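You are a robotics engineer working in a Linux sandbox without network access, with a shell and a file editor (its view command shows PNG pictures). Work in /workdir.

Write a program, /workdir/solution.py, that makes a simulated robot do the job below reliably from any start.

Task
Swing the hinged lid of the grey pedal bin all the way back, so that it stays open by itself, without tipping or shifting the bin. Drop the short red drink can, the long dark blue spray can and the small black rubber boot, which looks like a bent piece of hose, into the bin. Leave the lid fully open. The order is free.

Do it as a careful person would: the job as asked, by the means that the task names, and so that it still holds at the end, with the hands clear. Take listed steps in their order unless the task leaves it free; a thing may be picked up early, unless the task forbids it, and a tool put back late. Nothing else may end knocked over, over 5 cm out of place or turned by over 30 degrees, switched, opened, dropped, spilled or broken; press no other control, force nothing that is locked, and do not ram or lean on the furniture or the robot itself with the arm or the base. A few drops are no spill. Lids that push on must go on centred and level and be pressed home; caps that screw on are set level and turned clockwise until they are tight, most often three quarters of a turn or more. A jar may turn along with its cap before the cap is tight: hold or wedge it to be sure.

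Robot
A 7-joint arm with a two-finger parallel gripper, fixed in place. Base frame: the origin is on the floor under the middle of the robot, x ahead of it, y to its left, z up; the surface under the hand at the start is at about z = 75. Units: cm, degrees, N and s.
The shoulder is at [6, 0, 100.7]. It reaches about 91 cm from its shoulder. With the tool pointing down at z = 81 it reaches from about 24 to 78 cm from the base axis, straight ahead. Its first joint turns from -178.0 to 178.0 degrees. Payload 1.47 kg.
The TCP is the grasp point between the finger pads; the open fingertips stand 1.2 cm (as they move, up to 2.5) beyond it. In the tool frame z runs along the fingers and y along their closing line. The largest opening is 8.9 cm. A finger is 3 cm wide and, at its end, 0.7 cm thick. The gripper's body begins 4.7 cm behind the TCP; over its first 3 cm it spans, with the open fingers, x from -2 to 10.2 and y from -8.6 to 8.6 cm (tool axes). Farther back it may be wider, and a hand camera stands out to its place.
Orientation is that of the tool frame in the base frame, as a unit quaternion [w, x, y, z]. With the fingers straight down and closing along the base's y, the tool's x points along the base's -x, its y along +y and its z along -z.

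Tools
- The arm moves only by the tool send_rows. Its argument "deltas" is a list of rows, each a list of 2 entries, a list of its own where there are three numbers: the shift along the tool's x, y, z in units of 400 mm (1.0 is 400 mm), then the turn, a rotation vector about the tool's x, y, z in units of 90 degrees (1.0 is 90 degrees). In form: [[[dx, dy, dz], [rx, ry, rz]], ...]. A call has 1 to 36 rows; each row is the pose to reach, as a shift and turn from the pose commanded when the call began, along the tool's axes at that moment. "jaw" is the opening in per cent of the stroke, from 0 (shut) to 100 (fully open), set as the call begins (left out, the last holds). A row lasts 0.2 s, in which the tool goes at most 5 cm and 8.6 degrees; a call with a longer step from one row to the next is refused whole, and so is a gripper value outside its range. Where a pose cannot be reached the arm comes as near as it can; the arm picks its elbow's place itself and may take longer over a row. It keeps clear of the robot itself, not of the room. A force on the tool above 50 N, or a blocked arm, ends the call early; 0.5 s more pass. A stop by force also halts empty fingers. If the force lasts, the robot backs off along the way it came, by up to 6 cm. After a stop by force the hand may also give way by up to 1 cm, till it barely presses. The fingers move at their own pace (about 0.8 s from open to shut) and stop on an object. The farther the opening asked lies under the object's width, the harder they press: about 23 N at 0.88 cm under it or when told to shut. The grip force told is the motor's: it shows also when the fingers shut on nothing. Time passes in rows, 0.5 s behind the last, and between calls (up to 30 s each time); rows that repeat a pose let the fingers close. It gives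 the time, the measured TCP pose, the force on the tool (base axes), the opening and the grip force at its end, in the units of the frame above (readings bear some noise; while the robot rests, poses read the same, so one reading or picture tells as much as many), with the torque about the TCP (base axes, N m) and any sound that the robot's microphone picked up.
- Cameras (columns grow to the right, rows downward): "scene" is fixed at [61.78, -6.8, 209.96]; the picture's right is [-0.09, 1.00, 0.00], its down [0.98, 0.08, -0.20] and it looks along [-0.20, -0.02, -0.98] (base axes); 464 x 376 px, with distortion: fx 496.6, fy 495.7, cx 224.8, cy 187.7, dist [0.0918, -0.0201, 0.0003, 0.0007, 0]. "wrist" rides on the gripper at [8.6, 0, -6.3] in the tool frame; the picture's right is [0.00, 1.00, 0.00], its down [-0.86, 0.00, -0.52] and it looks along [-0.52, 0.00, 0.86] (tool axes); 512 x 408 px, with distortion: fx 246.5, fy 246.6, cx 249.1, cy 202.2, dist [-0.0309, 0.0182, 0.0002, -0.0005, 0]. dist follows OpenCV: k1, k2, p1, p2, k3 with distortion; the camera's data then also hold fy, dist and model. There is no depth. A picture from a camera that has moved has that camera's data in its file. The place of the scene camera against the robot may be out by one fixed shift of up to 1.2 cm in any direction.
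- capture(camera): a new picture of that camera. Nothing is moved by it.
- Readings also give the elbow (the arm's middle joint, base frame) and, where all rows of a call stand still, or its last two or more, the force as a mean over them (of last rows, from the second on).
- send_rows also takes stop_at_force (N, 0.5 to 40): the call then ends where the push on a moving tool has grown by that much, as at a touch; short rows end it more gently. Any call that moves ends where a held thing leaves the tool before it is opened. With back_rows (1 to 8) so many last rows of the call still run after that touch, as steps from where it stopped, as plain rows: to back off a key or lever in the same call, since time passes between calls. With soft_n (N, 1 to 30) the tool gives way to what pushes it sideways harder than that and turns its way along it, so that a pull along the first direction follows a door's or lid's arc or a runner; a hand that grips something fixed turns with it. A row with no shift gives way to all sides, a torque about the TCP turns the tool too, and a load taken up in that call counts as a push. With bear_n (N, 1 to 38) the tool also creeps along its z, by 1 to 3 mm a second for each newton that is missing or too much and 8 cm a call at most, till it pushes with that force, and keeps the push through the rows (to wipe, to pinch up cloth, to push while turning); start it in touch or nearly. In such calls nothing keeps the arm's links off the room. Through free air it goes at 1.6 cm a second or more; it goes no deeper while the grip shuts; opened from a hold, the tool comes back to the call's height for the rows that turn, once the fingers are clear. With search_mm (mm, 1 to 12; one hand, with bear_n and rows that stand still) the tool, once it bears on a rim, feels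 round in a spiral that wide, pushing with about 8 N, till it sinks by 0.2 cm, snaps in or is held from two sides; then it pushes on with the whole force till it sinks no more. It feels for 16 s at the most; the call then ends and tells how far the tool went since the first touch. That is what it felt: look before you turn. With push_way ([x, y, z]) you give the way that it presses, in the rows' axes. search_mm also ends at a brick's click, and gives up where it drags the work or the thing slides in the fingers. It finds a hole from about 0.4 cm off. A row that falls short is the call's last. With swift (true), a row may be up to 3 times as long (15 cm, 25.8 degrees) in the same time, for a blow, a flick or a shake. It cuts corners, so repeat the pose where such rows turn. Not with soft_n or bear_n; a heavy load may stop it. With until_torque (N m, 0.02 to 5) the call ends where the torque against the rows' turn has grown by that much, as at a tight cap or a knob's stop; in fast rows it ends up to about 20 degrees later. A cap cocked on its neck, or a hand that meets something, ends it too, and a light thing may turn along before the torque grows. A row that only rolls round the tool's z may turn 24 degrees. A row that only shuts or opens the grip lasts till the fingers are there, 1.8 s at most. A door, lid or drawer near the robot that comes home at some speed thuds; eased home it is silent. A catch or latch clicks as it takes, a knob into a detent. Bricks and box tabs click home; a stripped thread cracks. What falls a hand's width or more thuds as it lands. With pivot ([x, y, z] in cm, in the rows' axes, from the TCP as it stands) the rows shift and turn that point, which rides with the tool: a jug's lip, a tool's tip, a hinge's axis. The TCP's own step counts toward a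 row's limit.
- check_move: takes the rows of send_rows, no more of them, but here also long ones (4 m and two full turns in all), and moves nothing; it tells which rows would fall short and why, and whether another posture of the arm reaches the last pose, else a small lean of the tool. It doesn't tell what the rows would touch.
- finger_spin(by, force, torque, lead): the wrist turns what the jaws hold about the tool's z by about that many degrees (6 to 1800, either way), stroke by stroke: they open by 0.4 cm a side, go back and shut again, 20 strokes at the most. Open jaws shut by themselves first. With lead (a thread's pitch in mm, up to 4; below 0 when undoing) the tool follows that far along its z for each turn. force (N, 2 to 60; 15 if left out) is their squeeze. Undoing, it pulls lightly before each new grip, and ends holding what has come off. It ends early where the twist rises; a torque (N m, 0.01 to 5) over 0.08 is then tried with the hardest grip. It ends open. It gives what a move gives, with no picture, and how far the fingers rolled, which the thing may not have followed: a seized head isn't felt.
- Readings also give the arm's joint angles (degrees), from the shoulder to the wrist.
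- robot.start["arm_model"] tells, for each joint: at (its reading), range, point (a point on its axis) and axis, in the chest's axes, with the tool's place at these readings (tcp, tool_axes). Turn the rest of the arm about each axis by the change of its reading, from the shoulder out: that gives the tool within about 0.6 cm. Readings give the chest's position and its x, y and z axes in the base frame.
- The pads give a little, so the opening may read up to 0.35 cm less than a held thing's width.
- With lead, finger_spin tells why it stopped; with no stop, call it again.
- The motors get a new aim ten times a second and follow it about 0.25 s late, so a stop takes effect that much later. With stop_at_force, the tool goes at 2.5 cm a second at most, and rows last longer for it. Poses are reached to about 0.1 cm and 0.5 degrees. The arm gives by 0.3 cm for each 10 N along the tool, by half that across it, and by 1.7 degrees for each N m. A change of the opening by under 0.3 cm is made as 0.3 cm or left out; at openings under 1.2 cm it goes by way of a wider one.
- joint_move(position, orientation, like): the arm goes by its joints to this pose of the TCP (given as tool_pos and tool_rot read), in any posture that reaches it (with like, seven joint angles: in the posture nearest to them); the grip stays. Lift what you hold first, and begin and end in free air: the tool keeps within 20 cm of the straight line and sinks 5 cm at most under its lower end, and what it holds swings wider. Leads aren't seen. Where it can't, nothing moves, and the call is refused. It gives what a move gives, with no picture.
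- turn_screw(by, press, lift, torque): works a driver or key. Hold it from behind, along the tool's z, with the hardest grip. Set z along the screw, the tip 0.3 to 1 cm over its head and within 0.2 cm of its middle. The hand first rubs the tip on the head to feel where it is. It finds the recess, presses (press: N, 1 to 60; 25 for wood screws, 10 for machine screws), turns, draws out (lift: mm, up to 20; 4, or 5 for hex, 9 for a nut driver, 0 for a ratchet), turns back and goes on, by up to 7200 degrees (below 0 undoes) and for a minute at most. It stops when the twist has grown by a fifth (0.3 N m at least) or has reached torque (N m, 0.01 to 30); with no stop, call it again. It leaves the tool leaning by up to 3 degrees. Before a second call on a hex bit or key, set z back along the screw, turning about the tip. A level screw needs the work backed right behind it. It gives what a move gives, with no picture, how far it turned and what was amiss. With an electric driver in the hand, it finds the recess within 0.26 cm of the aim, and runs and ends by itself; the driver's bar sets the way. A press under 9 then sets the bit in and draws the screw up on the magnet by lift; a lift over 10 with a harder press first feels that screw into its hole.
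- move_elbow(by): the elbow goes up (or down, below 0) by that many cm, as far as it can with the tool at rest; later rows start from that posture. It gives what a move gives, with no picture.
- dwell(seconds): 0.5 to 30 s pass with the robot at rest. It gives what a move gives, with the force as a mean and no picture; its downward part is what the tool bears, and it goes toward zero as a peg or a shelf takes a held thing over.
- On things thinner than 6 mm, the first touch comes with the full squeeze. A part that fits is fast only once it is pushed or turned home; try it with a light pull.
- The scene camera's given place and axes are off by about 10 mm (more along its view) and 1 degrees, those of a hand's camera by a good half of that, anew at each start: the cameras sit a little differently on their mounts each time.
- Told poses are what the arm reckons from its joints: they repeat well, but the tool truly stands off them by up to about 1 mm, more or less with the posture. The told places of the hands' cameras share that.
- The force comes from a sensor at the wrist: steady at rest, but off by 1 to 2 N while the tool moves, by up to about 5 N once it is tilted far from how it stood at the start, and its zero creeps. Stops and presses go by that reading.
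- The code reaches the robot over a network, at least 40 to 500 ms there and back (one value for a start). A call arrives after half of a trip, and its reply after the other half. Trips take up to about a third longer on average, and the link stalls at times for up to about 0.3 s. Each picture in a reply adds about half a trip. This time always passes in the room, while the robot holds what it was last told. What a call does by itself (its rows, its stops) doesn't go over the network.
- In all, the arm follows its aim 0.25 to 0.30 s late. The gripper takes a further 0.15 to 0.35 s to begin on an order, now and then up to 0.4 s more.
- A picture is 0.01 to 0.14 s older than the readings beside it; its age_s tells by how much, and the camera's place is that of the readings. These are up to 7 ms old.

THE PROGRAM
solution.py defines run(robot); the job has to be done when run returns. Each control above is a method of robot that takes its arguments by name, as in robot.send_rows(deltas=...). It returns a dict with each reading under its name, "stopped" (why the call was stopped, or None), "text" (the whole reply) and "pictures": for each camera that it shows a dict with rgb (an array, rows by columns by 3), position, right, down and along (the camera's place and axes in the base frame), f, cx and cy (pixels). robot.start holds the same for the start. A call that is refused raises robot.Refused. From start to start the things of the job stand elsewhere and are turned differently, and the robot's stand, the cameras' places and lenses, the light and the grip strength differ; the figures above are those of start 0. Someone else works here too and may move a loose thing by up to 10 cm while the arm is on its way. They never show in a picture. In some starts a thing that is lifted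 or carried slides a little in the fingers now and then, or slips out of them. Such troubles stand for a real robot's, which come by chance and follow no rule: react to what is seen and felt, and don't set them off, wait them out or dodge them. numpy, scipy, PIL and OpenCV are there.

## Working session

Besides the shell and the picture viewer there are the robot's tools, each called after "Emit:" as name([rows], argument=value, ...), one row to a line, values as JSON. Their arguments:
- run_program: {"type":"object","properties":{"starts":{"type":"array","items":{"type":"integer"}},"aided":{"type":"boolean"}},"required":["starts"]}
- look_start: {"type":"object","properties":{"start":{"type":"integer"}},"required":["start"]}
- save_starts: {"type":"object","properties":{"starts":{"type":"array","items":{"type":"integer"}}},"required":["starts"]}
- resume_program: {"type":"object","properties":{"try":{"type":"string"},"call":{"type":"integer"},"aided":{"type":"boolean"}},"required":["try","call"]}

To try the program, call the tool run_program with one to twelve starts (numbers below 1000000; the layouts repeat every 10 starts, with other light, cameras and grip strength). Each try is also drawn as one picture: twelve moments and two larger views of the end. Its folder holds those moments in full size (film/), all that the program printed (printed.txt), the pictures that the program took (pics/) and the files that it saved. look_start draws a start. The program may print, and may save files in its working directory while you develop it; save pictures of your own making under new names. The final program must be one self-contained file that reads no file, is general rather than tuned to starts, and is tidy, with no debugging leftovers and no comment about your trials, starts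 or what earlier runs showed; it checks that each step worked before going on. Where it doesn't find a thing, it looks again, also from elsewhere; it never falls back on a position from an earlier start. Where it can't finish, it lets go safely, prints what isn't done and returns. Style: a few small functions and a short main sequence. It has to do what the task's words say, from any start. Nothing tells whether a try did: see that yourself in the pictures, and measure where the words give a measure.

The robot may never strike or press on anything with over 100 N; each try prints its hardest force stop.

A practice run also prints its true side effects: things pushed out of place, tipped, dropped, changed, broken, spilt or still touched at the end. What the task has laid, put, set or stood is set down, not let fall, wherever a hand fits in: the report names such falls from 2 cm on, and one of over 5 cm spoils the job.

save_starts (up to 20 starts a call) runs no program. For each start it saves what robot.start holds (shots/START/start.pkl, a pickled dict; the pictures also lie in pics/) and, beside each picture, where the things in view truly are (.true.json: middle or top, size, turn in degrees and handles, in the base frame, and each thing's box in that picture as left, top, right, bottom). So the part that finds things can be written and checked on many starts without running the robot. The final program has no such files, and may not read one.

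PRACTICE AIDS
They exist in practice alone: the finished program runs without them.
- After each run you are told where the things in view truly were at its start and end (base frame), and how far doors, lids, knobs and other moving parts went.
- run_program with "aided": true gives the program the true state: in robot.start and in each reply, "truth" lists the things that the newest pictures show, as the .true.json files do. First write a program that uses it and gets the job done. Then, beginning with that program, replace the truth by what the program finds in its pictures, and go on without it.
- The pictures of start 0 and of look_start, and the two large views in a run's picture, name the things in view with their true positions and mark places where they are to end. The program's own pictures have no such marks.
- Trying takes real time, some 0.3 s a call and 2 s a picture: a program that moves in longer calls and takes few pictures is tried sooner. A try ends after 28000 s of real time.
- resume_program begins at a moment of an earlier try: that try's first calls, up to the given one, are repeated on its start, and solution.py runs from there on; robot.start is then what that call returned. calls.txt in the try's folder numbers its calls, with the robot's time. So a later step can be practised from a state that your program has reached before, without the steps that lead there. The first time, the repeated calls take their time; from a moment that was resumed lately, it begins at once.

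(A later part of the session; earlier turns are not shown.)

Emit:
run_program(starts=[1,2,3,4,5,6,7,8,9,10], aided=true)

```text
start 1: the program ran to its end; ended at 218 s after 105 calls; force stops 0; side effects: none; picture: runs/011_start1/film.png
truly, at the start (base frame, cm): pedal bin lid middle [59.9, -15.0, 111.3], turned to -0.0 degrees (shut 0.0, open 94.0); drink can middle [59.8, 30.4, 78.2], turned 129.0 degrees; bent boot middle [44.6, 29.9, 76.4], turned -68.0 degrees; spray can middle [58.9, 6.2, 77.8], turned 16.0 degrees
truly, at the end (base frame, cm): pedal bin lid middle [74.8, -15.0, 122.4], turned to 94.0 degrees (shut 0.0, open 94.0); drink can middle [55.9, -19.7, 80.6], turned 170.0 degrees; bent boot middle [60.5, -22.1, 78.8], turned -115.0 degrees; spray can middle [57.0, -13.7, 87.7], turned 178.0 degrees
truly, parts that move: pedal bin lid turns from 0 (shut) to 94 (open) degrees: -0 at the start, -0 to 94 on the way, 94 at the end; pedal turns from 0 (shut) to 6 (open) degrees: -0 at the start, -0 to -0 on the way, -0 at the end
0, -0.07, -0.01] gap=2.88 stop=None 
 plan 0.3s (array([ 58.62, -16.49, 111.32]), 'z', array([ 0.71, -0.  , -0.71]), 'x', array([ 0.71, -0.  ,  0.71]), array([  4., -15., -22., 111.,  13.,  41., -26.]))
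 route 2.4s (4, 'gap', np.float64(6.0))
   joint t=197.7 p=[ 52.7  21.  101.9] q=[ 26  -2  -4 115   5  56 -64] dq=1.0 F=[-0.5, 0.1, -0.8] T=[0.0, -0.08, -0.02] gap=2.79 stop=None 
   joint t=200.7 p=[ 57.5  -0.7 122.3] q=[ 18 -20 -20 112  12  48 -36] dq=0.4 F=[-0.6, 0.1, -0.6] T=[0.0, -0.07, -0.04] gap=2.67 stop=None 
   joint t=202.0 p=[ 58.6 -16.5 121.2] q=[  4 -15 -22 111  12  41 -26] dq=0.4 F=[-0.4, 0.3, -0.4] T=[-0.01, -0.03, -0.04] gap=2.61 stop=None 
 plan 0.2s (array([ 58.62, -16.49, 111.32]), 'z', array([ 0.71, -0.  , -0.71]), 'x', array([ 0.71, -0.  ,  0.71]), array([  4., -15., -22., 111.,  13.,  41., -26.]))
   send_ t=207.3 p=[ 58.6 -16.4 111.5] q=[  6 -15 -24 126  18  26 -33] F=[-0.5, 0.1, -0.4] T=[0.01, -0.04, -0.01] gap=2.61 stop=None 
   send_ t=210.6 p=[ 58.6 -16.4 111.4] q=[  6 -15 -24 126  18  26 -33] F=[-0.6, 0.0, 0.0] T=[0.02, -0.05, -0.01] gap=8.88 stop=None ['heard: thud']
   send_ t=212.7 p=[ 58.6 -16.5 121.3] q=[  4 -15 -22 111  13  41 -26] F=[-0.5, -0.1, -0.1] T=[0.04, -0.06, 0.01] gap=8.88 stop=None 
 plan 0.0s (array([ 45.72, -14.81, 134.  ]), 'z', array([ 0.93, -0.  , -0.37]), 'x', array([ 0.37, -0.  ,  0.93]), array([  1., -45., -18., 126.,  11.,  33., -26.]))
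 route 0.0s (2, 'gap', np.float64(4.3))
   joint t=214.5 p=[ 45.7 -14.8 134. ] q=[  0 -45 -18 126  12  33 -26] dq=1.0 F=[-0.5, 0.0, -0.3] T=[0.03, -0.05, -0.02] gap=8.88 stop=None 
   cap 18 wrist check_lid [('pedal', [74.8, -15.0, 122.4], 94.0, None), ('drink', [55.9, -19.7, 80.6], 170.0, 66), ('bent ', [60.5, -22.1, 78.8], -115.0, 11), ('spray', [57.0, -13.7, 87.7], 178.0, 90)]
 fit_bin 0.1s (array([ 59.76, -14.81,  75.  ,  -0.01]), 0.9)
 plan 0.0s (array([ 34.79,  21.61, 126.  ]), 'z', array([ 0.54,  0.4 , -0.74]), 'x', array([0.59, 0.45, 0.67]), array([ 37., -47.,   0., 125.,  -0.,  60.,   0.]))
 route 0.0s (2, 'gap', np.float64(4.3))
   joint t=217.6 p=[ 34.8  21.6 126. ] q=[ 36 -48   0 125   0  60   0] dq=0.9 F=[-0.9, -0.1, 0.1] T=[0.0, -0.08, -0.06] gap=8.88 stop=None 
   cap 19 wrist look_at_table [('pedal', [74.8, -15.0, 122.4], 94.0, None), ('drink', [55.9, -19.7, 80.6], 170.0, 66), ('bent ', [60.5, -22.1, 78.8], -115.0, 11), ('spray', [57.0, -13.7, 87.7], 178.0, 90)]
 locate 0.0s ('spray can', None)
 locate 0.0s ('drink can', None)
 locate 0.0s ('boot', None)

start 2: the program ran to its end; ended at 388 s after 206 calls; force stops 0; side effects: none; picture: runs/011_start2/film.png
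truly, at the start (base frame, cm): pedal bin lid middle [59.9, -20.0, 111.3], turned to -0.0 degrees (shut 0.0, open 94.0); drink can middle [45.4, 18.0, 78.2], turned 58.0 degrees; bent boot middle [61.2, 28.7, 76.4], turned 95.0 degrees; spray can middle [71.3, 0.0, 77.8], turned 164.0 degrees
truly, at the end (base frame, cm): pedal bin lid middle [74.8, -20.0, 122.4], turned to 94.0 degrees (shut 0.0, open 94.0); drink can middle [60.8, -26.0, 80.6], turned 53.0 degrees; bent boot middle [52.0, -20.0, 82.7], turned 21.0 degrees; spray can middle [59.6, -18.7, 87.7], turned -5.0 degrees
truly, parts that move: pedal bin lid turns from 0 (shut) to 94 (open) degrees: -0 at the start, -0 to 94 on the way, 94 at the end; pedal turns from 0 (shut) to 6 (open) degrees: -0 at the start, -0 to -0 on the way, -0 at the end
-0.1, 0.3] T=[-0.01, -0.17, -0.02] gap=6.45 stop=None 
 plan 0.2s (array([ 59.45, -19.86, 107.65]), 'z', array([ 0.47, -0.16, -0.87]), 'x', array([ 0.82, -0.27,  0.5 ]), array([-20.,  -3.,  -1.,  92.,   1.,  60.,  -3.]))
 route 1.7s (4, 'gap', np.float64(6.2))
   joint t=369.9 p=[ 52.7   9.4 109.3] q=[ 16 -13 -11 116  18  63 -34] dq=0.4 F=[0.7, 0.3, -0.8] T=[-0.04, 0.07, 0.01] gap=6.45 stop=None 
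   joint t=371.0 p=[ 55.5  -2.7 121.7] q=[  2 -17 -10 106  14  61 -15] dq=0.4 F=[2.1, 1.0, -1.5] T=[-0.1, 0.15, -0.03] gap=6.45 stop=None 
   joint t=373.0 p=[ 59.4 -19.8 120.7] q=[-18  -3  -3  92   1  61  -3] dq=2.1 F=[2.2, 1.2, -1.8] T=[-0.2, 0.17, -0.14] gap=6.45 stop=None 
 plan 0.3s (array([ 59.45, -19.86, 107.65]), 'z', array([ 0.47, -0.16, -0.87]), 'x', array([ 0.82, -0.27,  0.5 ]), array([-18.,  -3.,  -3.,  92.,   1.,  60.,  -3.]))
   send_ t=380.1 p=[ 59.5 -20.  107.6] q=[-18  -4  -3 115   1  39  -3] F=[2.8, 1.3, -1.9] T=[-0.23, 0.24, -0.16] gap=6.45 stop=None 
   send_ t=382.5 p=[ 59.5 -20.  107.6] q=[-18  -4  -3 115   1  39  -3] F=[2.6, 1.2, -1.5] T=[-0.21, 0.23, -0.16] gap=8.88 stop=None ['heard: thud']
   send_ t=384.3 p=[ 59.4 -19.9 120.6] q=[-18  -3  -3  92   1  60  -3] F=[2.7, 1.2, -1.9] T=[-0.21, 0.2, -0.15] gap=8.88 stop=None 
 plan 0.0s (array([ 45.73, -20.33, 134.  ]), 'z', array([ 0.93,  0.03, -0.37]), 'x', array([0.37, 0.01, 0.93]), array([  6., -43., -28., 121.,  14.,  36., -35.]))
 route 0.0s (2, 'gap', np.float64(4.6))
   joint t=385.9 p=[ 45.7 -20.3 134. ] q=[  6 -43 -28 121  14  36 -36] dq=0.3 F=[3.7, 1.5, -2.6] T=[-0.08, -0.17, -0.21] gap=8.88 stop=None 
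   cap 45 wrist check_lid [('pedal', [74.8, -20.0, 122.4], 94.0, None), ('drink', [60.8, -26.0, 80.6], 53.0, 77), ('bent ', [52.0, -20.0, 82.7], 21.0, 102), ('spray', [59.6, -18.7, 87.7], -5.0, 90)]
 fit_bin 0.1s (array([ 59.72, -19.89,  75.  ,   1.78]), 0.87)
 plan 0.0s (array([ 38.67,  15.12, 126.  ]), 'z', array([ 0.61,  0.28, -0.74]), 'x', array([0.67, 0.31, 0.67]), array([ 25., -47.,  -0., 125.,  -0.,  60.,   0.]))
 route 0.0s (2, 'gap', np.float64(4.6))
   joint t=387.6 p=[ 38.6  15.2 125.9] q=[ 24 -48   0 126   0  60   0] dq=0.7 F=[2.6, 1.1, -1.4] T=[-0.08, 0.17, 0.0] gap=8.88 stop=None 
   cap 46 wrist look_at_table [('pedal', [74.8, -20.0, 122.4], 94.0, None), ('drink', [60.8, -26.0, 80.6], 53.0, 77), ('bent ', [52.0, -20.0, 82.7], 21.0, 102), ('spray', [59.6, -18.7, 87.7], -5.0, 90)]
 locate 0.1s ('spray can', None)
 locate 0.1s ('drink can', None)
 locate 0.1s ('boot', None)

start 3: the program ran to its end; ended at 287 s after 146 calls; force stops 0; side effects: none; picture: runs/011_start3/film.png
truly, at the start (base frame, cm): pedal bin lid middle [54.9, -25.0, 111.3], turned to -0.0 degrees (shut 0.0, open 94.0); drink can middle [46.9, 4.8, 78.2], turned -8.0 degrees; bent boot middle [42.6, 25.6, 76.4], turned 153.0 degrees; spray can middle [71.0, 5.7, 77.8], turned 178.0 degrees
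truly, at the end (base frame, cm): pedal bin lid middle [69.8, -25.0, 122.4], turned to 94.0 degrees (shut 0.0, open 94.0); drink can middle [49.9, -22.9, 80.7], turned 123.0 degrees; bent boot middle [53.6, -31.0, 80.5], turned 94.0 degrees; spray can middle [59.5, -25.2, 87.7], turned -137.0 degrees
truly, parts that move: pedal bin lid turns from 0 (shut) to 94 (open) degrees: -0 at the start, -0 to 94 on the way, 94 at the end; pedal turns from 0 (shut) to 6 (open) degrees: -0 at the start, -0 to -0 on the way, -0 at the end
9.,  -2.,  -0.,  -9.]))
 route 1.7s (4, 'gap', np.float64(6.0))
   joint t=266.9 p=[ 64.9   4.4 108.6] q=[ 14   5  -6 100 -14  54   7] dq=3.0 F=[0.1, 0.7, 0.0] T=[-0.08, 0.05, -0.05] gap=5.49 stop=None 
   joint t=268.4 p=[ 57.3  -6.5 129.2] q=[ 17 -29 -21 122 -14  22  -3] dq=0.8 F=[-0.6, 0.6, -0.5] T=[-0.04, -0.04, -0.11] gap=5.49 stop=None 
   joint t=270.5 p=[ 54.4 -24.3 128.4] q=[  2 -26 -26 129  -2   0  -9] dq=0.4 F=[0.0, 0.9, 0.0] T=[0.0, 0.08, -0.11] gap=5.49 stop=None 
 plan 0.3s (array([ 54.44, -24.4 , 115.36]), 'z', array([ 0.92, -0.31, -0.26]), 'x', array([ 0.25, -0.08,  0.97]), array([  1., -26., -25., 129.,  -2.,  -0.,  -9.]))
   send_ t=277.6 p=[ 54.5 -24.4 115.3] q=[ 14 -21 -41 145  -5 -23 -10] F=[0.1, 1.1, -0.1] T=[-0.01, 0.1, -0.14] gap=5.49 stop=None 
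   send_ t=280.2 p=[ 54.5 -24.5 115.3] q=[ 14 -21 -41 145  -5 -23 -10] F=[0.0, 0.9, 0.4] T=[0.0, 0.06, -0.11] gap=8.88 stop=None ['heard: thud, thud']
   send_ t=282.1 p=[ 54.4 -24.4 128.4] q=[  1 -26 -25 129  -2   0  -9] F=[-0.7, 1.3, 0.6] T=[-0.02, 0.04, -0.14] gap=8.88 stop=None 
 plan 0.0s (array([ 40.94, -24.95, 134.  ]), 'z', array([ 0.93,  0.02, -0.37]), 'x', array([0.37, 0.01, 0.93]), array([ 16., -53., -38., 119.,  -4.,  41., -28.]))
 route 0.0s (2, 'gap', np.float64(4.8))
   joint t=283.9 p=[ 40.9 -24.9 134. ] q=[ -9 -41 -27 118  29  46 -50] dq=32.2 F=[-1.0, 0.3, 1.1] T=[-0.03, 0.08, -0.03] gap=8.88 stop=None 
   cap 30 wrist check_lid [('pedal', [69.8, -25.0, 122.4], 94.0, None), ('drink', [49.9, -22.9, 80.7], 123.0, 90), ('waste', [55.0, -25.0, 77.4], -90.0, None), ('bent ', [53.6, -31.0, 80.5], 94.0, 58), ('spray', [59.5, -25.2, 87.7], -137.0, 90)]
 fit_bin 0.0s (array([ 54.97, -24.65,  75.  ,   1.38]), 0.88)
 plan 0.0s (array([ 41.87,   3.11, 126.  ]), 'z', array([ 0.67,  0.06, -0.74]), 'x', array([0.74, 0.06, 0.67]), array([  5., -47.,  -0., 125.,   0.,  60.,   0.]))
 route 0.0s (2, 'gap', np.float64(4.3))
   joint t=285.5 p=[ 44.   -9.  130.4] q=[ -2 -44 -13 122  14  53 -25] dq=0.5 F=[-0.5, 0.6, 0.2] T=[-0.07, -0.03, -0.07] gap=8.88 stop=None 
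   joint t=286.8 p=[ 41.8   3.1 126.1] q=[  5 -47   0 125   0  60   0] dq=0.4 F=[-0.7, 0.4, 0.6] T=[-0.06, -0.04, -0.06] gap=8.88 stop=None 
   cap 31 wrist look_at_table [('pedal', [69.8, -25.0, 122.4], 94.0, None), ('drink', [49.9, -22.9, 80.7], 123.0, 90), ('bent ', [53.6, -31.0, 80.5], 94.0, 58), ('spray', [59.5, -25.2, 87.7], -137.0, 90)]
 locate 0.0s ('spray can', None)
 locate 0.0s ('drink can', None)
 locate 0.0s ('boot', None)

start 4: the program ran to its end; ended at 242 s after 129 calls; force stops 0; side effects: none; picture: runs/011_start4/film.png
truly, at the start (base frame, cm): pedal bin lid middle [28.2, -56.5, 111.3], turned to -0.0 degrees (shut 0.0, open 94.0); drink can middle [44.8, -25.6, 78.2], turned -111.0 degrees; bent boot middle [63.1, -20.9, 76.4], turned 111.0 degrees; spray can middle [58.1, -57.2, 77.8], turned 136.0 degrees
truly, at the end (base frame, cm): pedal bin lid middle [38.7, -67.0, 122.4], turned to 94.0 degrees (shut 0.0, open 94.0); drink can middle [27.7, -63.1, 80.5], turned -62.0 degrees; waste bin top [28.3, -56.6, 77.4], turned -135.0 degrees; bent boot middle [22.9, -57.6, 78.8], turned 82.0 degrees; spray can middle [30.3, -55.3, 80.2], turned 119.0 degrees
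truly, parts that move: pedal bin lid turns from 0 (shut) to 94 (open) degrees: -0 at the start, -0 to 94 on the way, 94 at the end; pedal turns from 0 (shut) to 6 (open) degrees: -0 at the start, -0 to -0 on the way, -0 at the end
., -27., 121.,  -0.,  -4.,  -6.]))
 route 1.1s (4, 'gap', np.float64(5.9))
   joint t=222.8 p=[ 62.  -47.3 115.4] q=[-23  30 -20  62  -6  55   8] dq=0.6 F=[-0.3, -0.1, -0.2] T=[0.05, -0.04, 0.02] gap=5.62 stop=None 
   joint t=224.6 p=[ 44.2 -45.9 137.2] q=[-33 -12 -15 106   8  10   2] dq=0.8 F=[-1.2, 1.0, 1.2] T=[0.16, 0.13, 0.02] gap=5.62 stop=None 
   joint t=225.8 p=[ 27.8 -55.7 127.6] q=[-39 -14 -27 120   3  -3  -9] dq=3.3 F=[-0.2, 0.6, 0.1] T=[0.1, 0.03, -0.02] gap=5.62 stop=None 
 plan 0.2s (array([ 27.85, -55.67, 114.64]), 'z', array([ 0.42, -0.87, -0.26]), 'x', array([ 0.11, -0.23,  0.97]), array([-41., -13., -26., 121.,   2.,  -4.,  -8.]))
   send_ t=232.2 p=[ 27.8 -55.7 114.6] q=[-19  -6 -52 135  -9 -26   2] F=[-0.2, 0.5, 0.2] T=[0.12, 0.03, -0.02] gap=5.62 stop=None 
   send_ t=234.9 p=[ 27.8 -55.7 114.6] q=[-19  -6 -52 135  -9 -26   2] F=[-0.3, 0.7, 1.0] T=[0.12, 0.03, -0.01] gap=8.89 stop=None ['heard: thud']
   send_ t=236.8 p=[ 27.8 -55.6 127.7] q=[-39 -14 -27 121   0  -3  -7] F=[-0.5, 0.6, 0.9] T=[0.12, 0.02, 0.02] gap=8.89 stop=None 
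 plan 0.0s (array([ 18.11, -46.63, 134.  ]), 'z', array([ 0.66, -0.65, -0.37]), 'x', array([ 0.27, -0.26,  0.93]), array([-21., -45., -42., 115.,  -5.,  35., -25.]))
 route 0.0s (2, 'gap', np.float64(2.9))
   joint t=238.6 p=[ 18.1 -46.6 134. ] q=[-21 -45 -42 116  -5  34 -25] dq=0.4 F=[-1.0, 0.6, 1.4] T=[0.11, 0.06, 0.03] gap=8.89 stop=None 
   cap 22 wrist check_lid [('pedal', [38.7, -67.0, 122.4], 94.0, None), ('drink', [27.7, -63.1, 80.5], -62.0, 39), ('waste', [28.3, -56.6, 77.4], -135.0, None), ('bent ', [22.9, -57.6, 78.8], 82.0, 5), ('spray', [30.3, -55.3, 80.2], 119.0, 102)]
 fit_bin 0.0s (array([ 28.16, -56.42,  75.  , -44.24]), 0.9)
 plan 0.0s (array([ 29.27, -27.47, 126.  ]), 'z', array([ 0.43, -0.51, -0.74]), 'x', array([ 0.48, -0.57,  0.67]), array([-14., -51., -16., 124., -29.,  67.,  23.]))
 route 0.0s (2, 'gap', np.float64(3.0))
   joint t=240.3 p=[ 27.1 -36.2 130. ] q=[-18 -48 -29 120 -17  50  -1] dq=0.6 F=[-0.2, 0.4, 1.4] T=[0.08, 0.09, -0.01] gap=8.89 stop=None 
   joint t=241.7 p=[ 29.3 -27.5 126. ] q=[-15 -51 -16 124 -28  66  22] dq=1.2 F=[0.2, 0.2, 0.9] T=[0.05, 0.07, -0.03] gap=8.89 stop=None 
   cap 23 wrist look_at_table [('pedal', [38.7, -67.0, 122.4], 94.0, None), ('drink', [27.7, -63.1, 80.5], -62.0, 39), ('bent ', [22.9, -57.6, 78.8], 82.0, 5), ('spray', [30.3, -55.3, 80.2], 119.0, 102)]
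 locate 0.1s ('spray can', None)
 locate 0.0s ('drink can', None)
 locate 0.1s ('boot', None)

start 5: the program ran to its end; ended at 210 s after 103 calls; force stops 0; side effects: none; picture: runs/011_start5/film.png
truly, at the start (base frame, cm): pedal bin lid middle [59.9, -20.0, 111.3], turned to -0.0 degrees (shut 0.0, open 94.0); drink can middle [46.0, 0.1, 78.2], turned -178.0 degrees; bent boot middle [52.1, 44.3, 76.4], turned 113.0 degrees; spray can middle [64.9, 22.6, 77.8], turned -72.0 degrees
truly, at the end (base frame, cm): pedal bin lid middle [74.8, -20.0, 122.4], turned to 94.0 degrees (shut 0.0, open 94.0); drink can middle [67.4, -23.5, 80.7], turned 52.0 degrees; waste bin top [60.0, -20.0, 77.4], turned -90.0 degrees; bent boot middle [56.9, -13.2, 81.9], turned -39.0 degrees; spray can middle [54.5, -18.0, 88.1], turned -27.0 degrees
truly, parts that move: pedal bin lid turns from 0 (shut) to 94 (open) degrees: -0 at the start, -0 to 94 on the way, 94 at the end; pedal turns from 0 (shut) to 6 (open) degrees: -0 at the start, -0 to -0 on the way, -0 at the end
1.0] T=[-0.03, -0.03, 0.0] gap=2.8 stop=None 
 plan 0.4s (array([ 58.73, -18.36, 111.65]), 'z', array([ 0.71,  0.01, -0.71]), 'x', array([0.71, 0.01, 0.71]), array([ 10., -14., -30., 108.,  13.,  43., -30.]))
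 route 3.2s (4, 'gap', np.float64(6.6))
   joint t=188.3 p=[ 55.   27.  103.6] q=[ 36  10  -8  96   1  67 -50] dq=0.4 F=[-0.2, 0.2, -0.5] T=[-0.04, -0.03, 0.0] gap=2.8 stop=None 
   joint t=190.6 p=[ 58.7  -3.8 123. ] q=[ 24 -16 -29 105   8  53 -39] dq=1.5 F=[-0.1, 0.7, -1.3] T=[-0.05, -0.09, -0.06] gap=2.8 stop=None 
   joint t=191.9 p=[ 58.8 -18.4 121.7] q=[ 10 -14 -30 108  13  43 -29] dq=0.3 F=[0.2, 0.6, -1.1] T=[-0.09, -0.04, -0.08] gap=2.8 stop=None 
 plan 0.4s (array([ 58.73, -18.36, 111.65]), 'z', array([ 0.71,  0.01, -0.71]), 'x', array([0.71, 0.01, 0.71]), array([ 11., -14., -30., 108.,  13.,  43., -29.]))
   send_ t=198.1 p=[ 58.7 -18.3 111.6] q=[ 13 -14 -33 124  20  28 -38] F=[0.1, 0.7, -0.8] T=[-0.07, -0.03, -0.06] gap=2.8 stop=None 
   send_ t=201.5 p=[ 58.7 -18.4 111.7] q=[ 13 -14 -33 123  20  28 -38] F=[-0.1, 0.6, -0.3] T=[-0.06, -0.05, -0.05] gap=8.84 stop=None ['heard: thud']
   send_ t=203.5 p=[ 58.8 -18.4 121.6] q=[ 10 -14 -30 108  13  43 -29] F=[0.2, 0.5, -0.8] T=[-0.05, -0.06, -0.05] gap=8.84 stop=None 
 plan 0.0s (array([ 45.77, -20.11, 134.  ]), 'z', array([ 0.93,  0.02, -0.37]), 'x', array([0.37, 0.01, 0.93]), array([  7., -43., -28., 121.,  12.,  35., -33.]))
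 route 0.0s (2, 'gap', np.float64(4.6))
   joint t=205.9 p=[ 45.8 -20.  133.9] q=[  5 -43 -27 121  13  35 -34] dq=1.4 F=[0.1, 1.0, -0.7] T=[-0.05, -0.1, -0.13] gap=8.84 stop=None 
   cap 18 wrist check_lid [('pedal', [74.8, -20.0, 122.4], 94.0, None), ('drink', [67.4, -23.5, 80.7], 52.0, 90), ('bent ', [56.9, -13.2, 81.9], -39.0, 117), ('spray', [54.5, -18.0, 88.1], -27.0, 108)]
 fit_bin 0.1s (array([ 59.77, -19.8 ,  75.  ,   1.12]), 0.88)
 plan 0.0s (array([ 31.36,  25.55, 126.  ]), 'z', array([ 0.47,  0.47, -0.74]), 'x', array([0.52, 0.53, 0.67]), array([ 45., -47.,   0., 125.,   0.,  60.,   0.]))
 route 0.0s (2, 'gap', np.float64(4.6))
   joint t=209.0 p=[ 31.4  25.6 126. ] q=[ 44 -47   0 125   1  60  -1] dq=1.0 F=[-0.2, 0.0, -0.2] T=[0.01, -0.05, -0.03] gap=8.84 stop=None 
   cap 19 wrist look_at_table [('pedal', [74.8, -20.0, 122.4], 94.0, None), ('drink', [67.4, -23.5, 80.7], 52.0, 90), ('bent ', [56.9, -13.2, 81.9], -39.0, 117), ('spray', [54.5, -18.0, 88.1], -27.0, 108)]
 locate 0.1s ('spray can', None)
 locate 0.1s ('drink can', None)
 locate 0.1s ('boot', None)

start 6: the program ran to its end; ended at 189 s after 102 calls; force stops 0; side effects: none; picture: runs/011_start6/film.png
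truly, at the start (base frame, cm): pedal bin lid middle [59.9, -15.0, 111.3], turned to -0.0 degrees (shut 0.0, open 94.0); drink can middle [57.4, 13.2, 78.2], turned 36.0 degrees; bent boot middle [65.5, 41.4, 76.4], turned -178.0 degrees; spray can middle [80.0, 10.3, 77.8], turned -148.0 degrees
truly, at the end (base frame, cm): pedal bin lid middle [74.8, -15.0, 122.4], turned to 94.0 degrees (shut 0.0, open 94.0); drink can middle [55.4, -20.6, 80.6], turned 66.0 degrees; bent boot middle [61.3, -21.1, 78.8], turned -110.0 degrees; spray can middle [60.3, -12.8, 80.2], turned 172.0 degrees
truly, parts that move: pedal bin lid turns from 0 (shut) to 94 (open) degrees: -0 at the start, -0 to 94 on the way, 94 at the end; pedal turns from 0 (shut) to 6 (open) degrees: -0 at the start, -0 to -0 on the way, -0 at the end
2.85 stop=None 
 plan 0.3s (array([ 58.7 , -16.89, 110.77]), 'z', array([ 0.71,  0.01, -0.71]), 'x', array([0.71, 0.01, 0.71]), array([ 11., -16., -29., 111.,  10.,  40., -26.]))
 route 2.8s (4, 'gap', np.float64(6.1))
   joint t=171.5 p=[ 60.7  22.2 105.4] q=[ 47  12 -27  93   3  62  26] dq=2.8 F=[0.1, -0.3, -0.7] T=[0.05, 0.03, 0.01] gap=2.85 stop=None 
   joint t=172.9 p=[ 59.   -0.5 121. ] q=[ 36 -17 -33 106  -4  53   5] dq=1.4 F=[0.1, -0.5, -0.8] T=[0.07, 0.0, 0.04] gap=2.85 stop=None 
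   joint t=174.5 p=[ 58.7 -16.8 120.8] q=[ 12 -16 -30 112  10  40 -25] dq=0.8 F=[0.2, -0.3, -0.7] T=[0.04, 0.03, 0.04] gap=2.85 stop=None 
 plan 0.3s (array([ 58.7 , -16.89, 110.77]), 'z', array([ 0.71,  0.01, -0.71]), 'x', array([0.71, 0.01, 0.71]), array([ 12., -16., -30., 111.,  10.,  40., -25.]))
   send_ t=180.5 p=[ 58.6 -17.  110.8] q=[ 14 -15 -33 126  16  25 -33] F=[0.3, -0.3, -0.7] T=[0.04, 0.03, 0.04] gap=2.81 stop=None 
   send_ t=183.4 p=[ 58.7 -17.  110.8] q=[ 14 -15 -33 126  16  25 -33] F=[0.3, -0.3, -0.1] T=[0.05, 0.04, 0.04] gap=8.84 stop=None ['heard: thud']
   send_ t=185.2 p=[ 58.7 -16.9 120.8] q=[ 11 -16 -29 111  10  40 -26] F=[0.3, -0.2, -0.2] T=[0.04, 0.03, 0.02] gap=8.84 stop=None 
 plan 0.0s (array([ 46.2 , -15.19, 134.  ]), 'z', array([ 0.93,  0.01, -0.37]), 'x', array([0.37, 0.  , 0.93]), array([  6., -46., -22., 125.,   6.,  32., -23.]))
 route 0.0s (2, 'gap', np.float64(4.5))
   joint t=187.5 p=[ 46.2 -15.2 134. ] q=[  6 -46 -22 125   5  32 -22] dq=0.2 F=[0.4, -0.1, -0.3] T=[0.03, 0.01, 0.02] gap=8.84 stop=None 
   cap 18 wrist check_lid [('pedal', [74.8, -15.0, 122.4], 94.0, None), ('drink', [55.4, -20.6, 80.6], 66.0, 44), ('waste', [60.0, -15.0, 77.4], -90.0, None), ('bent ', [61.3, -21.1, 78.8], -110.0, 11), ('spray', [60.3, -12.8, 80.2], 172.0, 13)]
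 fit_bin 0.0s (array([ 60.2 , -15.11,  75.  ,   0.46]), 0.88)
 plan 0.0s (array([ 35.72,  20.32, 126.  ]), 'z', array([ 0.55,  0.38, -0.74]), 'x', array([0.61, 0.42, 0.67]), array([ 34., -47.,   0., 125.,   0.,  60.,   0.]))
 route 0.0s (2, 'gap', np.float64(4.5))
   joint t=189.2 p=[ 35.7  20.4 125.9] q=[ 33 -48   1 126   0  60   0] dq=1.1 F=[0.2, -0.6, -0.6] T=[0.09, 0.02, 0.06] gap=8.84 stop=None 
   cap 19 wrist look_at_table [('pedal', [74.8, -15.0, 122.4], 94.0, None), ('drink', [55.4, -20.6, 80.6], 66.0, 44), ('bent ', [61.3, -21.1, 78.8], -110.0, 11), ('spray', [60.3, -12.8, 80.2], 172.0, 13)]
 locate 0.0s ('spray can', None)
 locate 0.0s ('drink can', None)
 locate 0.0s ('boot', None)

start 7: the program ran to its end; ended at 384 s after 200 calls; force stops 0; side effects: none; picture: runs/011_start7/film.png
truly, at the start (base frame, cm): pedal bin lid middle [59.9, -20.0, 111.3], turned to -0.0 degrees (shut 0.0, open 94.0); drink can middle [71.6, 2.0, 78.2], turned 78.0 degrees; bent boot middle [45.4, 28.5, 76.4], turned -83.0 degrees; spray can middle [59.1, 15.6, 77.8], turned -169.0 degrees
truly, at the end (base frame, cm): pedal bin lid middle [74.8, -20.0, 122.4], turned to 94.0 degrees (shut 0.0, open 94.0); bent boot middle [57.9, -26.4, 80.1], turned 98.0 degrees; spray can middle [59.6, -19.4, 80.2], turned 146.0 degrees
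truly, parts that move: pedal bin lid turns from 0 (shut) to 94 (open) degrees: -0 at the start, -0 to 94 on the way, 94 at the end; pedal turns from 0 (shut) to 6 (open) degrees: -0 at the start, -0 to -0 on the way, -0 at the end
F=[0.0, 0.1, -1.4] T=[0.01, -0.01, 0.0] gap=5.52 stop=None 
 plan 0.3s (array([ 59.76, -19.72, 115.29]), 'z', array([ 0.92, -0.3 , -0.26]), 'x', array([ 0.25, -0.08,  0.97]), array([-13., -17.,  -6., 124.,   6.,  -2.,  -7.]))
 route 1.9s (4, 'gap', np.float64(6.0))
   joint t=364.0 p=[ 60.5   9.6 110.6] q=[  9  -2   0 104   4  57   5] dq=8.7 F=[0.0, -0.5, -0.1] T=[0.06, -0.01, 0.01] gap=5.52 stop=None 
   joint t=365.5 p=[ 60.6  -1.8 128.3] q=[ -4 -21   2 119  -2  19  -7] dq=0.3 F=[0.9, 0.1, 2.4] T=[0.03, 0.51, -0.02] gap=5.52 stop=None 
   joint t=367.5 p=[ 59.7 -19.6 128.3] q=[-12 -17  -7 124   2  -2  -4] dq=3.8 F=[1.2, 0.3, 2.9] T=[0.14, 0.6, -0.08] gap=5.52 stop=None 
 plan 0.3s (array([ 59.76, -19.72, 115.29]), 'z', array([ 0.92, -0.3 , -0.26]), 'x', array([ 0.25, -0.08,  0.97]), array([-12., -17.,  -7., 124.,   2.,  -2.,  -4.]))
   send_ t=374.6 p=[ 59.8 -19.9 115.2] q=[  2 -10 -22 140   0 -26  -4] F=[1.1, 0.4, 2.9] T=[0.13, 0.61, -0.09] gap=5.52 stop=None 
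   send_ t=377.2 p=[ 59.8 -19.9 115.3] q=[  2 -10 -22 140   0 -25  -4] F=[1.3, 0.4, 3.9] T=[0.15, 0.65, -0.08] gap=8.88 stop=None ['heard: thud']
   send_ t=379.0 p=[ 59.8 -19.8 128.3] q=[-13 -17  -5 124   7  -2  -9] F=[1.3, 0.5, 3.7] T=[0.13, 0.62, -0.11] gap=8.88 stop=None 
 plan 0.0s (array([ 46.27, -20.33, 134.  ]), 'z', array([ 0.93,  0.03, -0.37]), 'x', array([0.37, 0.01, 0.93]), array([ 10., -43., -30., 120.,  10.,  35., -32.]))
 route 0.0s (2, 'gap', np.float64(4.8))
   joint t=381.3 p=[ 46.4 -20.3 134. ] q=[ 10 -43 -30 120  10  35 -32] dq=0.4 F=[0.7, 0.7, 2.9] T=[-0.03, 0.49, -0.08] gap=8.88 stop=None 
   cap 39 wrist check_lid [('pedal', [74.8, -20.0, 122.4], 94.0, None), ('drink', [66.2, -15.3, 80.5], 40.0, 13), ('bent ', [57.9, -26.4, 80.1], 98.0, 142), ('spray', [59.6, -19.4, 80.2], 146.0, 36)]
 fit_bin 0.1s (array([ 60.06, -19.71,  75.  ,   1.72]), 0.87)
 plan 0.0s (array([ 40.53,  10.17, 126.  ]), 'z', array([ 0.64,  0.19, -0.74]), 'x', array([0.71, 0.21, 0.67]), array([ 16., -47.,  -0., 125.,  -0.,  60.,   0.]))
 route 0.0s (2, 'gap', np.float64(4.8))
   joint t=383.8 p=[ 40.5  10.1 126. ] q=[ 16 -47   0 125   0  60   0] dq=0.5 F=[-0.2, 0.4, 1.5] T=[-0.06, 0.13, -0.04] gap=8.88 stop=None 
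   cap 40 wrist look_at_table [('pedal', [74.8, -20.0, 122.4], 94.0, None), ('drink', [66.2, -15.3, 80.5], 40.0, 13), ('bent ', [57.9, -26.4, 80.1], 98.0, 142), ('spray', [59.6, -19.4, 80.2], 146.0, 36)]
 locate 0.1s ('spray can', None)
 locate 0.1s ('drink can', None)
 locate 0.1s ('boot', None)

start 8: the program ran to its end; ended at 412 s after 182 calls; force stops 0; side effects: none; picture: runs/011_start8/film.png
truly, at the start (base frame, cm): pedal bin lid middle [56.5, 21.1, 111.3], turned to -0.0 degrees (shut 0.0, open 94.0); drink can middle [31.1, 23.6, 78.2], turned -104.0 degrees; bent boot middle [18.6, 38.2, 76.4], turned -72.0 degrees; spray can middle [25.7, 54.7, 77.8], turned -52.0 degrees
truly, at the end (base frame, cm): pedal bin lid middle [67.0, 31.7, 122.4], turned to 94.0 degrees (shut 0.0, open 94.0); drink can middle [49.2, 17.8, 80.7], turned -147.0 degrees; bent boot middle [58.9, 14.8, 78.8], turned 137.0 degrees; spray can middle [58.0, 22.1, 87.7], turned -84.0 degrees
truly, parts that move: pedal bin lid turns from 0 (shut) to 94 (open) degrees: -0 at the start, -0 to 94 on the way, 94 at the end; pedal turns from 0 (shut) to 6 (open) degrees: -0 at the start, -0 to -0 on the way, -0 at the end
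0.0] gap=5.52 stop=None 
 plan 0.2s (array([ 56.05,  21.  , 115.29]), 'z', array([ 0.86,  0.44, -0.26]), 'x', array([0.23, 0.12, 0.97]), array([ 35., -23., -10., 129.,  10.,  -1., -14.]))
 route 1.1s (4, 'gap', np.float64(6.4))
   joint t=388.1 p=[ 31.3  49.5 105.1] q=[ 61   2   0 105   8  56 -50] dq=4.0 F=[0.5, -1.0, -0.3] T=[0.11, 0.06, 0.03] gap=5.52 stop=None 
   joint t=390.1 p=[ 46.3  32.  129.5] q=[ 46 -28  -7 124  28  20 -21] dq=0.5 F=[0.3, -0.6, -0.7] T=[0.0, 0.03, 0.09] gap=5.52 stop=None 
   joint t=392.4 p=[ 56.   21.  128.3] q=[ 35 -23 -10 129  10  -1 -14] dq=0.2 F=[0.2, -0.9, -0.8] T=[0.01, 0.0, 0.15] gap=5.52 stop=None 
 plan 0.2s (array([ 56.05,  21.  , 115.29]), 'z', array([ 0.86,  0.44, -0.26]), 'x', array([0.23, 0.12, 0.97]), array([ 35., -23., -10., 129.,  10.,  -1., -14.]))
   send_ t=399.8 p=[ 56.2  20.9 115.3] q=[ 56 -18 -31 145   4 -25 -13] F=[-0.1, -0.9, -0.9] T=[0.01, -0.02, 0.13] gap=5.52 stop=None 
   send_ t=402.7 p=[ 56.2  20.9 115.3] q=[ 56 -18 -31 145   4 -25 -13] F=[0.2, -1.0, -0.3] T=[0.02, -0.01, 0.17] gap=8.88 stop=None ['heard: thud']
   send_ t=404.8 p=[ 56.1  21.  128.2] q=[ 36 -23 -10 129  10  -1 -14] F=[0.1, -1.0, -0.5] T=[0.03, -0.05, 0.17] gap=8.88 stop=None 
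 plan 0.0s (array([ 46.98,  10.95, 134.  ]), 'z', array([ 0.63,  0.68, -0.37]), 'x', array([0.25, 0.27, 0.93]), array([ 53., -48., -30., 122.,   8.,  39., -33.]))
 route 0.0s (2, 'gap', np.float64(24.9))
   joint t=407.7 p=[ 47.  11. 134.] q=[ 27 -40 -18 120  36  46 -52] dq=28.2 F=[0.0, -1.1, -0.1] T=[0.03, 0.0, 0.13] gap=8.88 stop=None 
   cap 39 wrist check_lid [('pedal', [67.0, 31.7, 122.4], 94.0, None), ('drink', [49.2, 17.8, 80.7], -147.0, 90), ('waste', [56.6, 21.2, 77.4], -45.0, None), ('bent ', [58.9, 14.8, 78.8], 137.0, 169), ('spray', [58.0, 22.1, 87.7], -84.0, 90)]
 fit_bin 0.0s (array([56.55, 21.21, 75.  , 47.15]), 0.87)
 plan 0.0s (array([ 17.98,  33.95, 126.  ]), 'z', array([ 0.22,  0.63, -0.74]), 'x', array([0.25, 0.7 , 0.67]), array([ 51., -48.,  10., 125.,  16.,  62., -13.]))
 route 0.0s (2, 'gap', np.float64(6.4))
   joint t=411.0 p=[ 18.   33.9 126. ] q=[ 50 -48  10 125  16  62 -13] dq=0.6 F=[0.2, -0.9, 0.3] T=[0.05, 0.04, 0.07] gap=8.88 stop=None 
   cap 40 wrist look_at_table [('pedal', [67.0, 31.7, 122.4], 94.0, None), ('drink', [49.2, 17.8, 80.7], -147.0, 90), ('bent ', [58.9, 14.8, 78.8], 137.0, 169), ('spray', [58.0, 22.1, 87.7], -84.0, 90)]
 locate 0.0s ('spray can', None)
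 locate 0.0s ('drink can', None)
 locate 0.0s ('boot', None)

start 9: the program ran to its end; ended at 228 s after 105 calls; force stops 0; side effects: none; picture: runs/011_start9/film.png
truly, at the start (base frame, cm): pedal bin lid middle [60.0, 24.7, 111.3], turned to -0.0 degrees (shut 0.0, open 94.0); drink can middle [44.8, 38.0, 78.2], turned 71.0 degrees; bent boot middle [27.9, 55.7, 76.4], turned -82.0 degrees; spray can middle [62.2, 51.9, 77.8], turned 41.0 degrees
truly, at the end (base frame, cm): pedal bin lid middle [70.6, 35.2, 122.4], turned to 94.0 degrees (shut 0.0, open 94.0); drink can middle [61.5, 18.5, 80.6], turned -46.0 degrees; bent boot middle [65.0, 23.0, 80.8], turned 157.0 degrees; spray can middle [58.9, 26.8, 80.2], turned 28.0 degrees
truly, parts that move: pedal bin lid turns from 0 (shut) to 94 (open) degrees: -0 at the start, -0 to 94 on the way, 94 at the end; pedal turns from 0 (shut) to 6 (open) degrees: -0 at the start, -0 to -0 on the way, -0 at the end
.59 stop=None 
 plan 0.3s (array([ 59.69,  22.11, 111.69]), 'z', array([ 0.64,  0.31, -0.71]), 'x', array([0.64, 0.31, 0.71]), array([ 23., -10.,  -2., 107.,   4.,  38.,  -7.]))
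 route 1.7s (4, 'gap', np.float64(6.1))
   joint t=206.8 p=[ 39.2  44.3 110.9] q=[ 46   5   6  91   3  72 -20] dq=1.6 F=[-0.6, -0.8, -0.4] T=[0.12, -0.1, -0.02] gap=2.59 stop=None 
   joint t=208.3 p=[ 50.6  32.9 122.5] q=[ 35  -9  -3 100  15  54  -9] dq=3.3 F=[-0.8, -1.3, -0.2] T=[0.13, -0.09, -0.02] gap=2.59 stop=None 
   joint t=209.9 p=[ 59.6  22.1 121.7] q=[ 28 -10  -6 107   3  38  -6] dq=4.3 F=[-1.2, -1.2, -0.4] T=[0.12, -0.12, 0.03] gap=2.59 stop=None 
 plan 0.2s (array([ 59.69,  22.11, 111.69]), 'z', array([ 0.64,  0.31, -0.71]), 'x', array([0.64, 0.31, 0.71]), array([ 28., -10.,  -6., 107.,   3.,  38.,  -6.]))
   send_ t=216.2 p=[ 59.8  22.1 111.8] q=[ 28  -9  -6 122   6  21  -8] F=[-1.3, -1.6, -0.3] T=[0.16, -0.11, 0.07] gap=2.57 stop=None 
   send_ t=219.4 p=[ 59.8  22.1 111.7] q=[ 28  -9  -6 122   6  21  -8] F=[-1.2, -1.6, 0.0] T=[0.18, -0.13, 0.08] gap=8.88 stop=None ['heard: thud']
   send_ t=221.4 p=[ 59.7  22.1 121.6] q=[ 27 -10  -5 107   3  38  -6] F=[-1.2, -1.4, 0.0] T=[0.16, -0.13, 0.06] gap=8.88 stop=None 
 plan 0.0s (array([ 50.23,  14.62, 134.  ]), 'z', array([ 0.65,  0.67, -0.37]), 'x', array([0.26, 0.27, 0.93]), array([ 52., -39., -29., 119.,  15.,  34., -35.]))
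 route 0.0s (2, 'gap', np.float64(11.1))
   joint t=223.2 p=[ 50.2  14.6 134. ] q=[ 51 -39 -28 119  16  34 -36] dq=0.8 F=[-1.3, -2.2, 0.1] T=[0.11, -0.06, 0.05] gap=8.88 stop=None 
   cap 18 wrist check_lid [('pedal', [70.6, 35.2, 122.4], 94.0, None), ('drink', [61.5, 18.5, 80.6], -46.0, 34), ('waste', [60.1, 24.8, 77.4], -45.0, None), ('bent ', [65.0, 23.0, 80.8], 157.0, 83), ('spray', [58.9, 26.8, 80.2], 28.0, 39)]
 fit_bin 0.1s (array([60.04, 24.7 , 75.  , 45.89]), 0.9)
 plan 0.0s (array([ 20.15,  33.1 , 126.  ]), 'z', array([ 0.26,  0.62, -0.74]), 'x', array([0.29, 0.68, 0.67]), array([ 67., -47.,  -0., 125.,  -0.,  60.,   0.]))
 route 0.0s (2, 'gap', np.float64(25.0))
   joint t=226.8 p=[ 20.2  33.1 126. ] q=[ 67 -47   0 125   0  60   0] dq=0.5 F=[-0.9, -1.7, 0.2] T=[0.18, -0.09, -0.04] gap=8.88 stop=None 
   cap 19 wrist look_at_table [('pedal', [70.6, 35.2, 122.4], 94.0, None), ('drink', [61.5, 18.5, 80.6], -46.0, 34), ('bent ', [65.0, 23.0, 80.8], 157.0, 83), ('spray', [58.9, 26.8, 80.2], 28.0, 39)]
 locate 0.1s ('spray can', None)
 locate 0.1s ('drink can', None)
 locate 0.1s ('boot', None)

start 10: the program ran to its end; ended at 326 s after 208 calls; force stops 0; side effects: none; picture: runs/011_start10/film.png
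truly, at the start (base frame, cm): pedal bin lid middle [59.9, -25.0, 111.3], turned to -0.0 degrees (shut 0.0, open 94.0); drink can middle [41.4, 12.1, 78.2], turned 74.0 degrees; bent boot middle [53.3, 11.2, 76.4], turned 128.0 degrees; spray can middle [65.7, 19.2, 77.8], turned 73.0 degrees
truly, at the end (base frame, cm): pedal bin lid middle [74.8, -25.0, 122.4], turned to 94.0 degrees (shut 0.0, open 94.0); drink can middle [55.1, -27.0, 80.7], turned 11.0 degrees; bent boot middle [53.3, 11.2, 76.4], turned 128.0 degrees; spray can middle [61.2, -23.6, 80.2], turned 138.0 degrees; pedal bin middle [60.0, -25.0, 92.2], turned -90.0 degrees; pedal middle [45.0, -25.0, 78.9], turned to -0.0 degrees (shut 0.0, open 6.0)
truly, parts that move: pedal bin lid turns from 0 (shut) to 94 (open) degrees: -0 at the start, -0 to 94 on the way, 94 at the end; pedal turns from 0 (shut) to 6 (open) degrees: -0 at the start, -0 to -0 on the way, -0 at the end
oute 0.0s (2, 'gap', np.float64(5.5))
   joint t=314.8 p=[ 49.   13.2 109.8] q=[ 16 -22   1 124   1  57  42] dq=1.0 F=[0.2, 0.4, 0.0] T=[-0.05, 0.01, -0.02] gap=8.88 stop=None 
   joint t=316.5 p=[51.5 11.  90.8] q=[ 10   4   4 123   0  53  86] dq=3.5 F=[-0.1, 0.4, -0.1] T=[-0.08, -0.04, 0.0] gap=8.88 stop=None 
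   cap 54 wrist look_at_table [('pedal', [74.8, -25.0, 122.4], 94.0, None), ('drink', [55.1, -27.0, 80.7], 11.0, 90), ('bent ', [53.3, 11.2, 76.4], 128.0, 11), ('spray', [61.2, -23.6, 80.2], 138.0, 121), ('pedal', [60.0, -25.0, 92.2], -90.0, 0), ('pedal', [45.0, -25.0, 78.9], -0.0, None)]
 locate 0.0s ('spray can', None)
 locate 0.0s ('drink can', None)
 locate 0.2s ('boot', (array([ 51.81,  10.31,  76.5 , 118.33]), 0.84, ''))
 plan 0.1s (array([51.81, 10.31, 77.85]), 'z', array([ 0., -0., -1.]), 'x', array([ 0.47, -0.88,  0.  ]), array([  9.,   4.,   4., 123.,  -0.,  54.,  75.]))
 route 0.0s (2, 'gap', np.float64(12.5))
   joint t=318.0 p=[51.8 10.3 90.9] q=[  9   4   4 123   0  53  75] dq=0.4 F=[0.2, 0.2, -0.4] T=[-0.04, 0.01, 0.0] gap=8.88 stop=None 
   cap 55 wrist look_at_table [('pedal', [74.8, -25.0, 122.4], 94.0, None), ('drink', [55.1, -27.0, 80.7], 11.0, 90), ('bent ', [53.3, 11.2, 76.4], 128.0, 11), ('spray', [61.2, -23.6, 80.2], 138.0, 121), ('pedal', [60.0, -25.0, 92.2], -90.0, 0), ('pedal', [45.0, -25.0, 78.9], -0.0, None)]
 locate 0.0s ('spray can', None)
 locate 0.0s ('drink can', None)
 locate 0.2s ('boot', (array([ 51.8 ,  10.3 ,  76.5 , 118.33]), 0.85, ''))
 plan 0.1s (array([51.8 , 10.3 , 77.85]), 'z', array([ 0., -0., -1.]), 'x', array([ 0.47, -0.88,  0.  ]), array([  9.,   4.,   4., 123.,  -0.,  54.,  75.]))
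   send_ t=322.1 p=[51.8 10.3 83.8] q=[  9  11   4 127  -1  43  75] F=[0.2, 0.1, 0.0] T=[-0.03, 0.0, 0.01] gap=8.88 stop=None 
   cap 56 wrist look_at_table [('pedal', [74.8, -25.0, 122.4], 94.0, None), ('drink', [55.1, -27.0, 80.7], 11.0, 90), ('bent ', [53.3, 11.2, 76.4], 128.0, 11), ('spray', [61.2, -23.6, 80.2], 138.0, 121), ('pedal', [60.0, -25.0, 92.2], -90.0, 0), ('pedal', [45.0, -25.0, 78.9], -0.0, None)]
 locate 0.0s ('spray can', None)
 locate 0.0s ('drink can', None)
 locate 0.0s ('boot', None)
Trouble with the boot: no longer where it was seen.
   send_ t=323.7 p=[51.8 10.3 90.8] q=[  9   4   4 123   0  53  74] F=[0.3, 0.1, -0.2] T=[-0.03, 0.03, 0.0] gap=8.88 stop=None 
   send_ t=325.7 p=[51.8 10.3 90.8] q=[  9   4   4 123   0  54  74] F=[0.4, 0.2, -0.1] T=[-0.04, 0.03, 0.0] gap=8.88 stop=None 
Not done: boot
```

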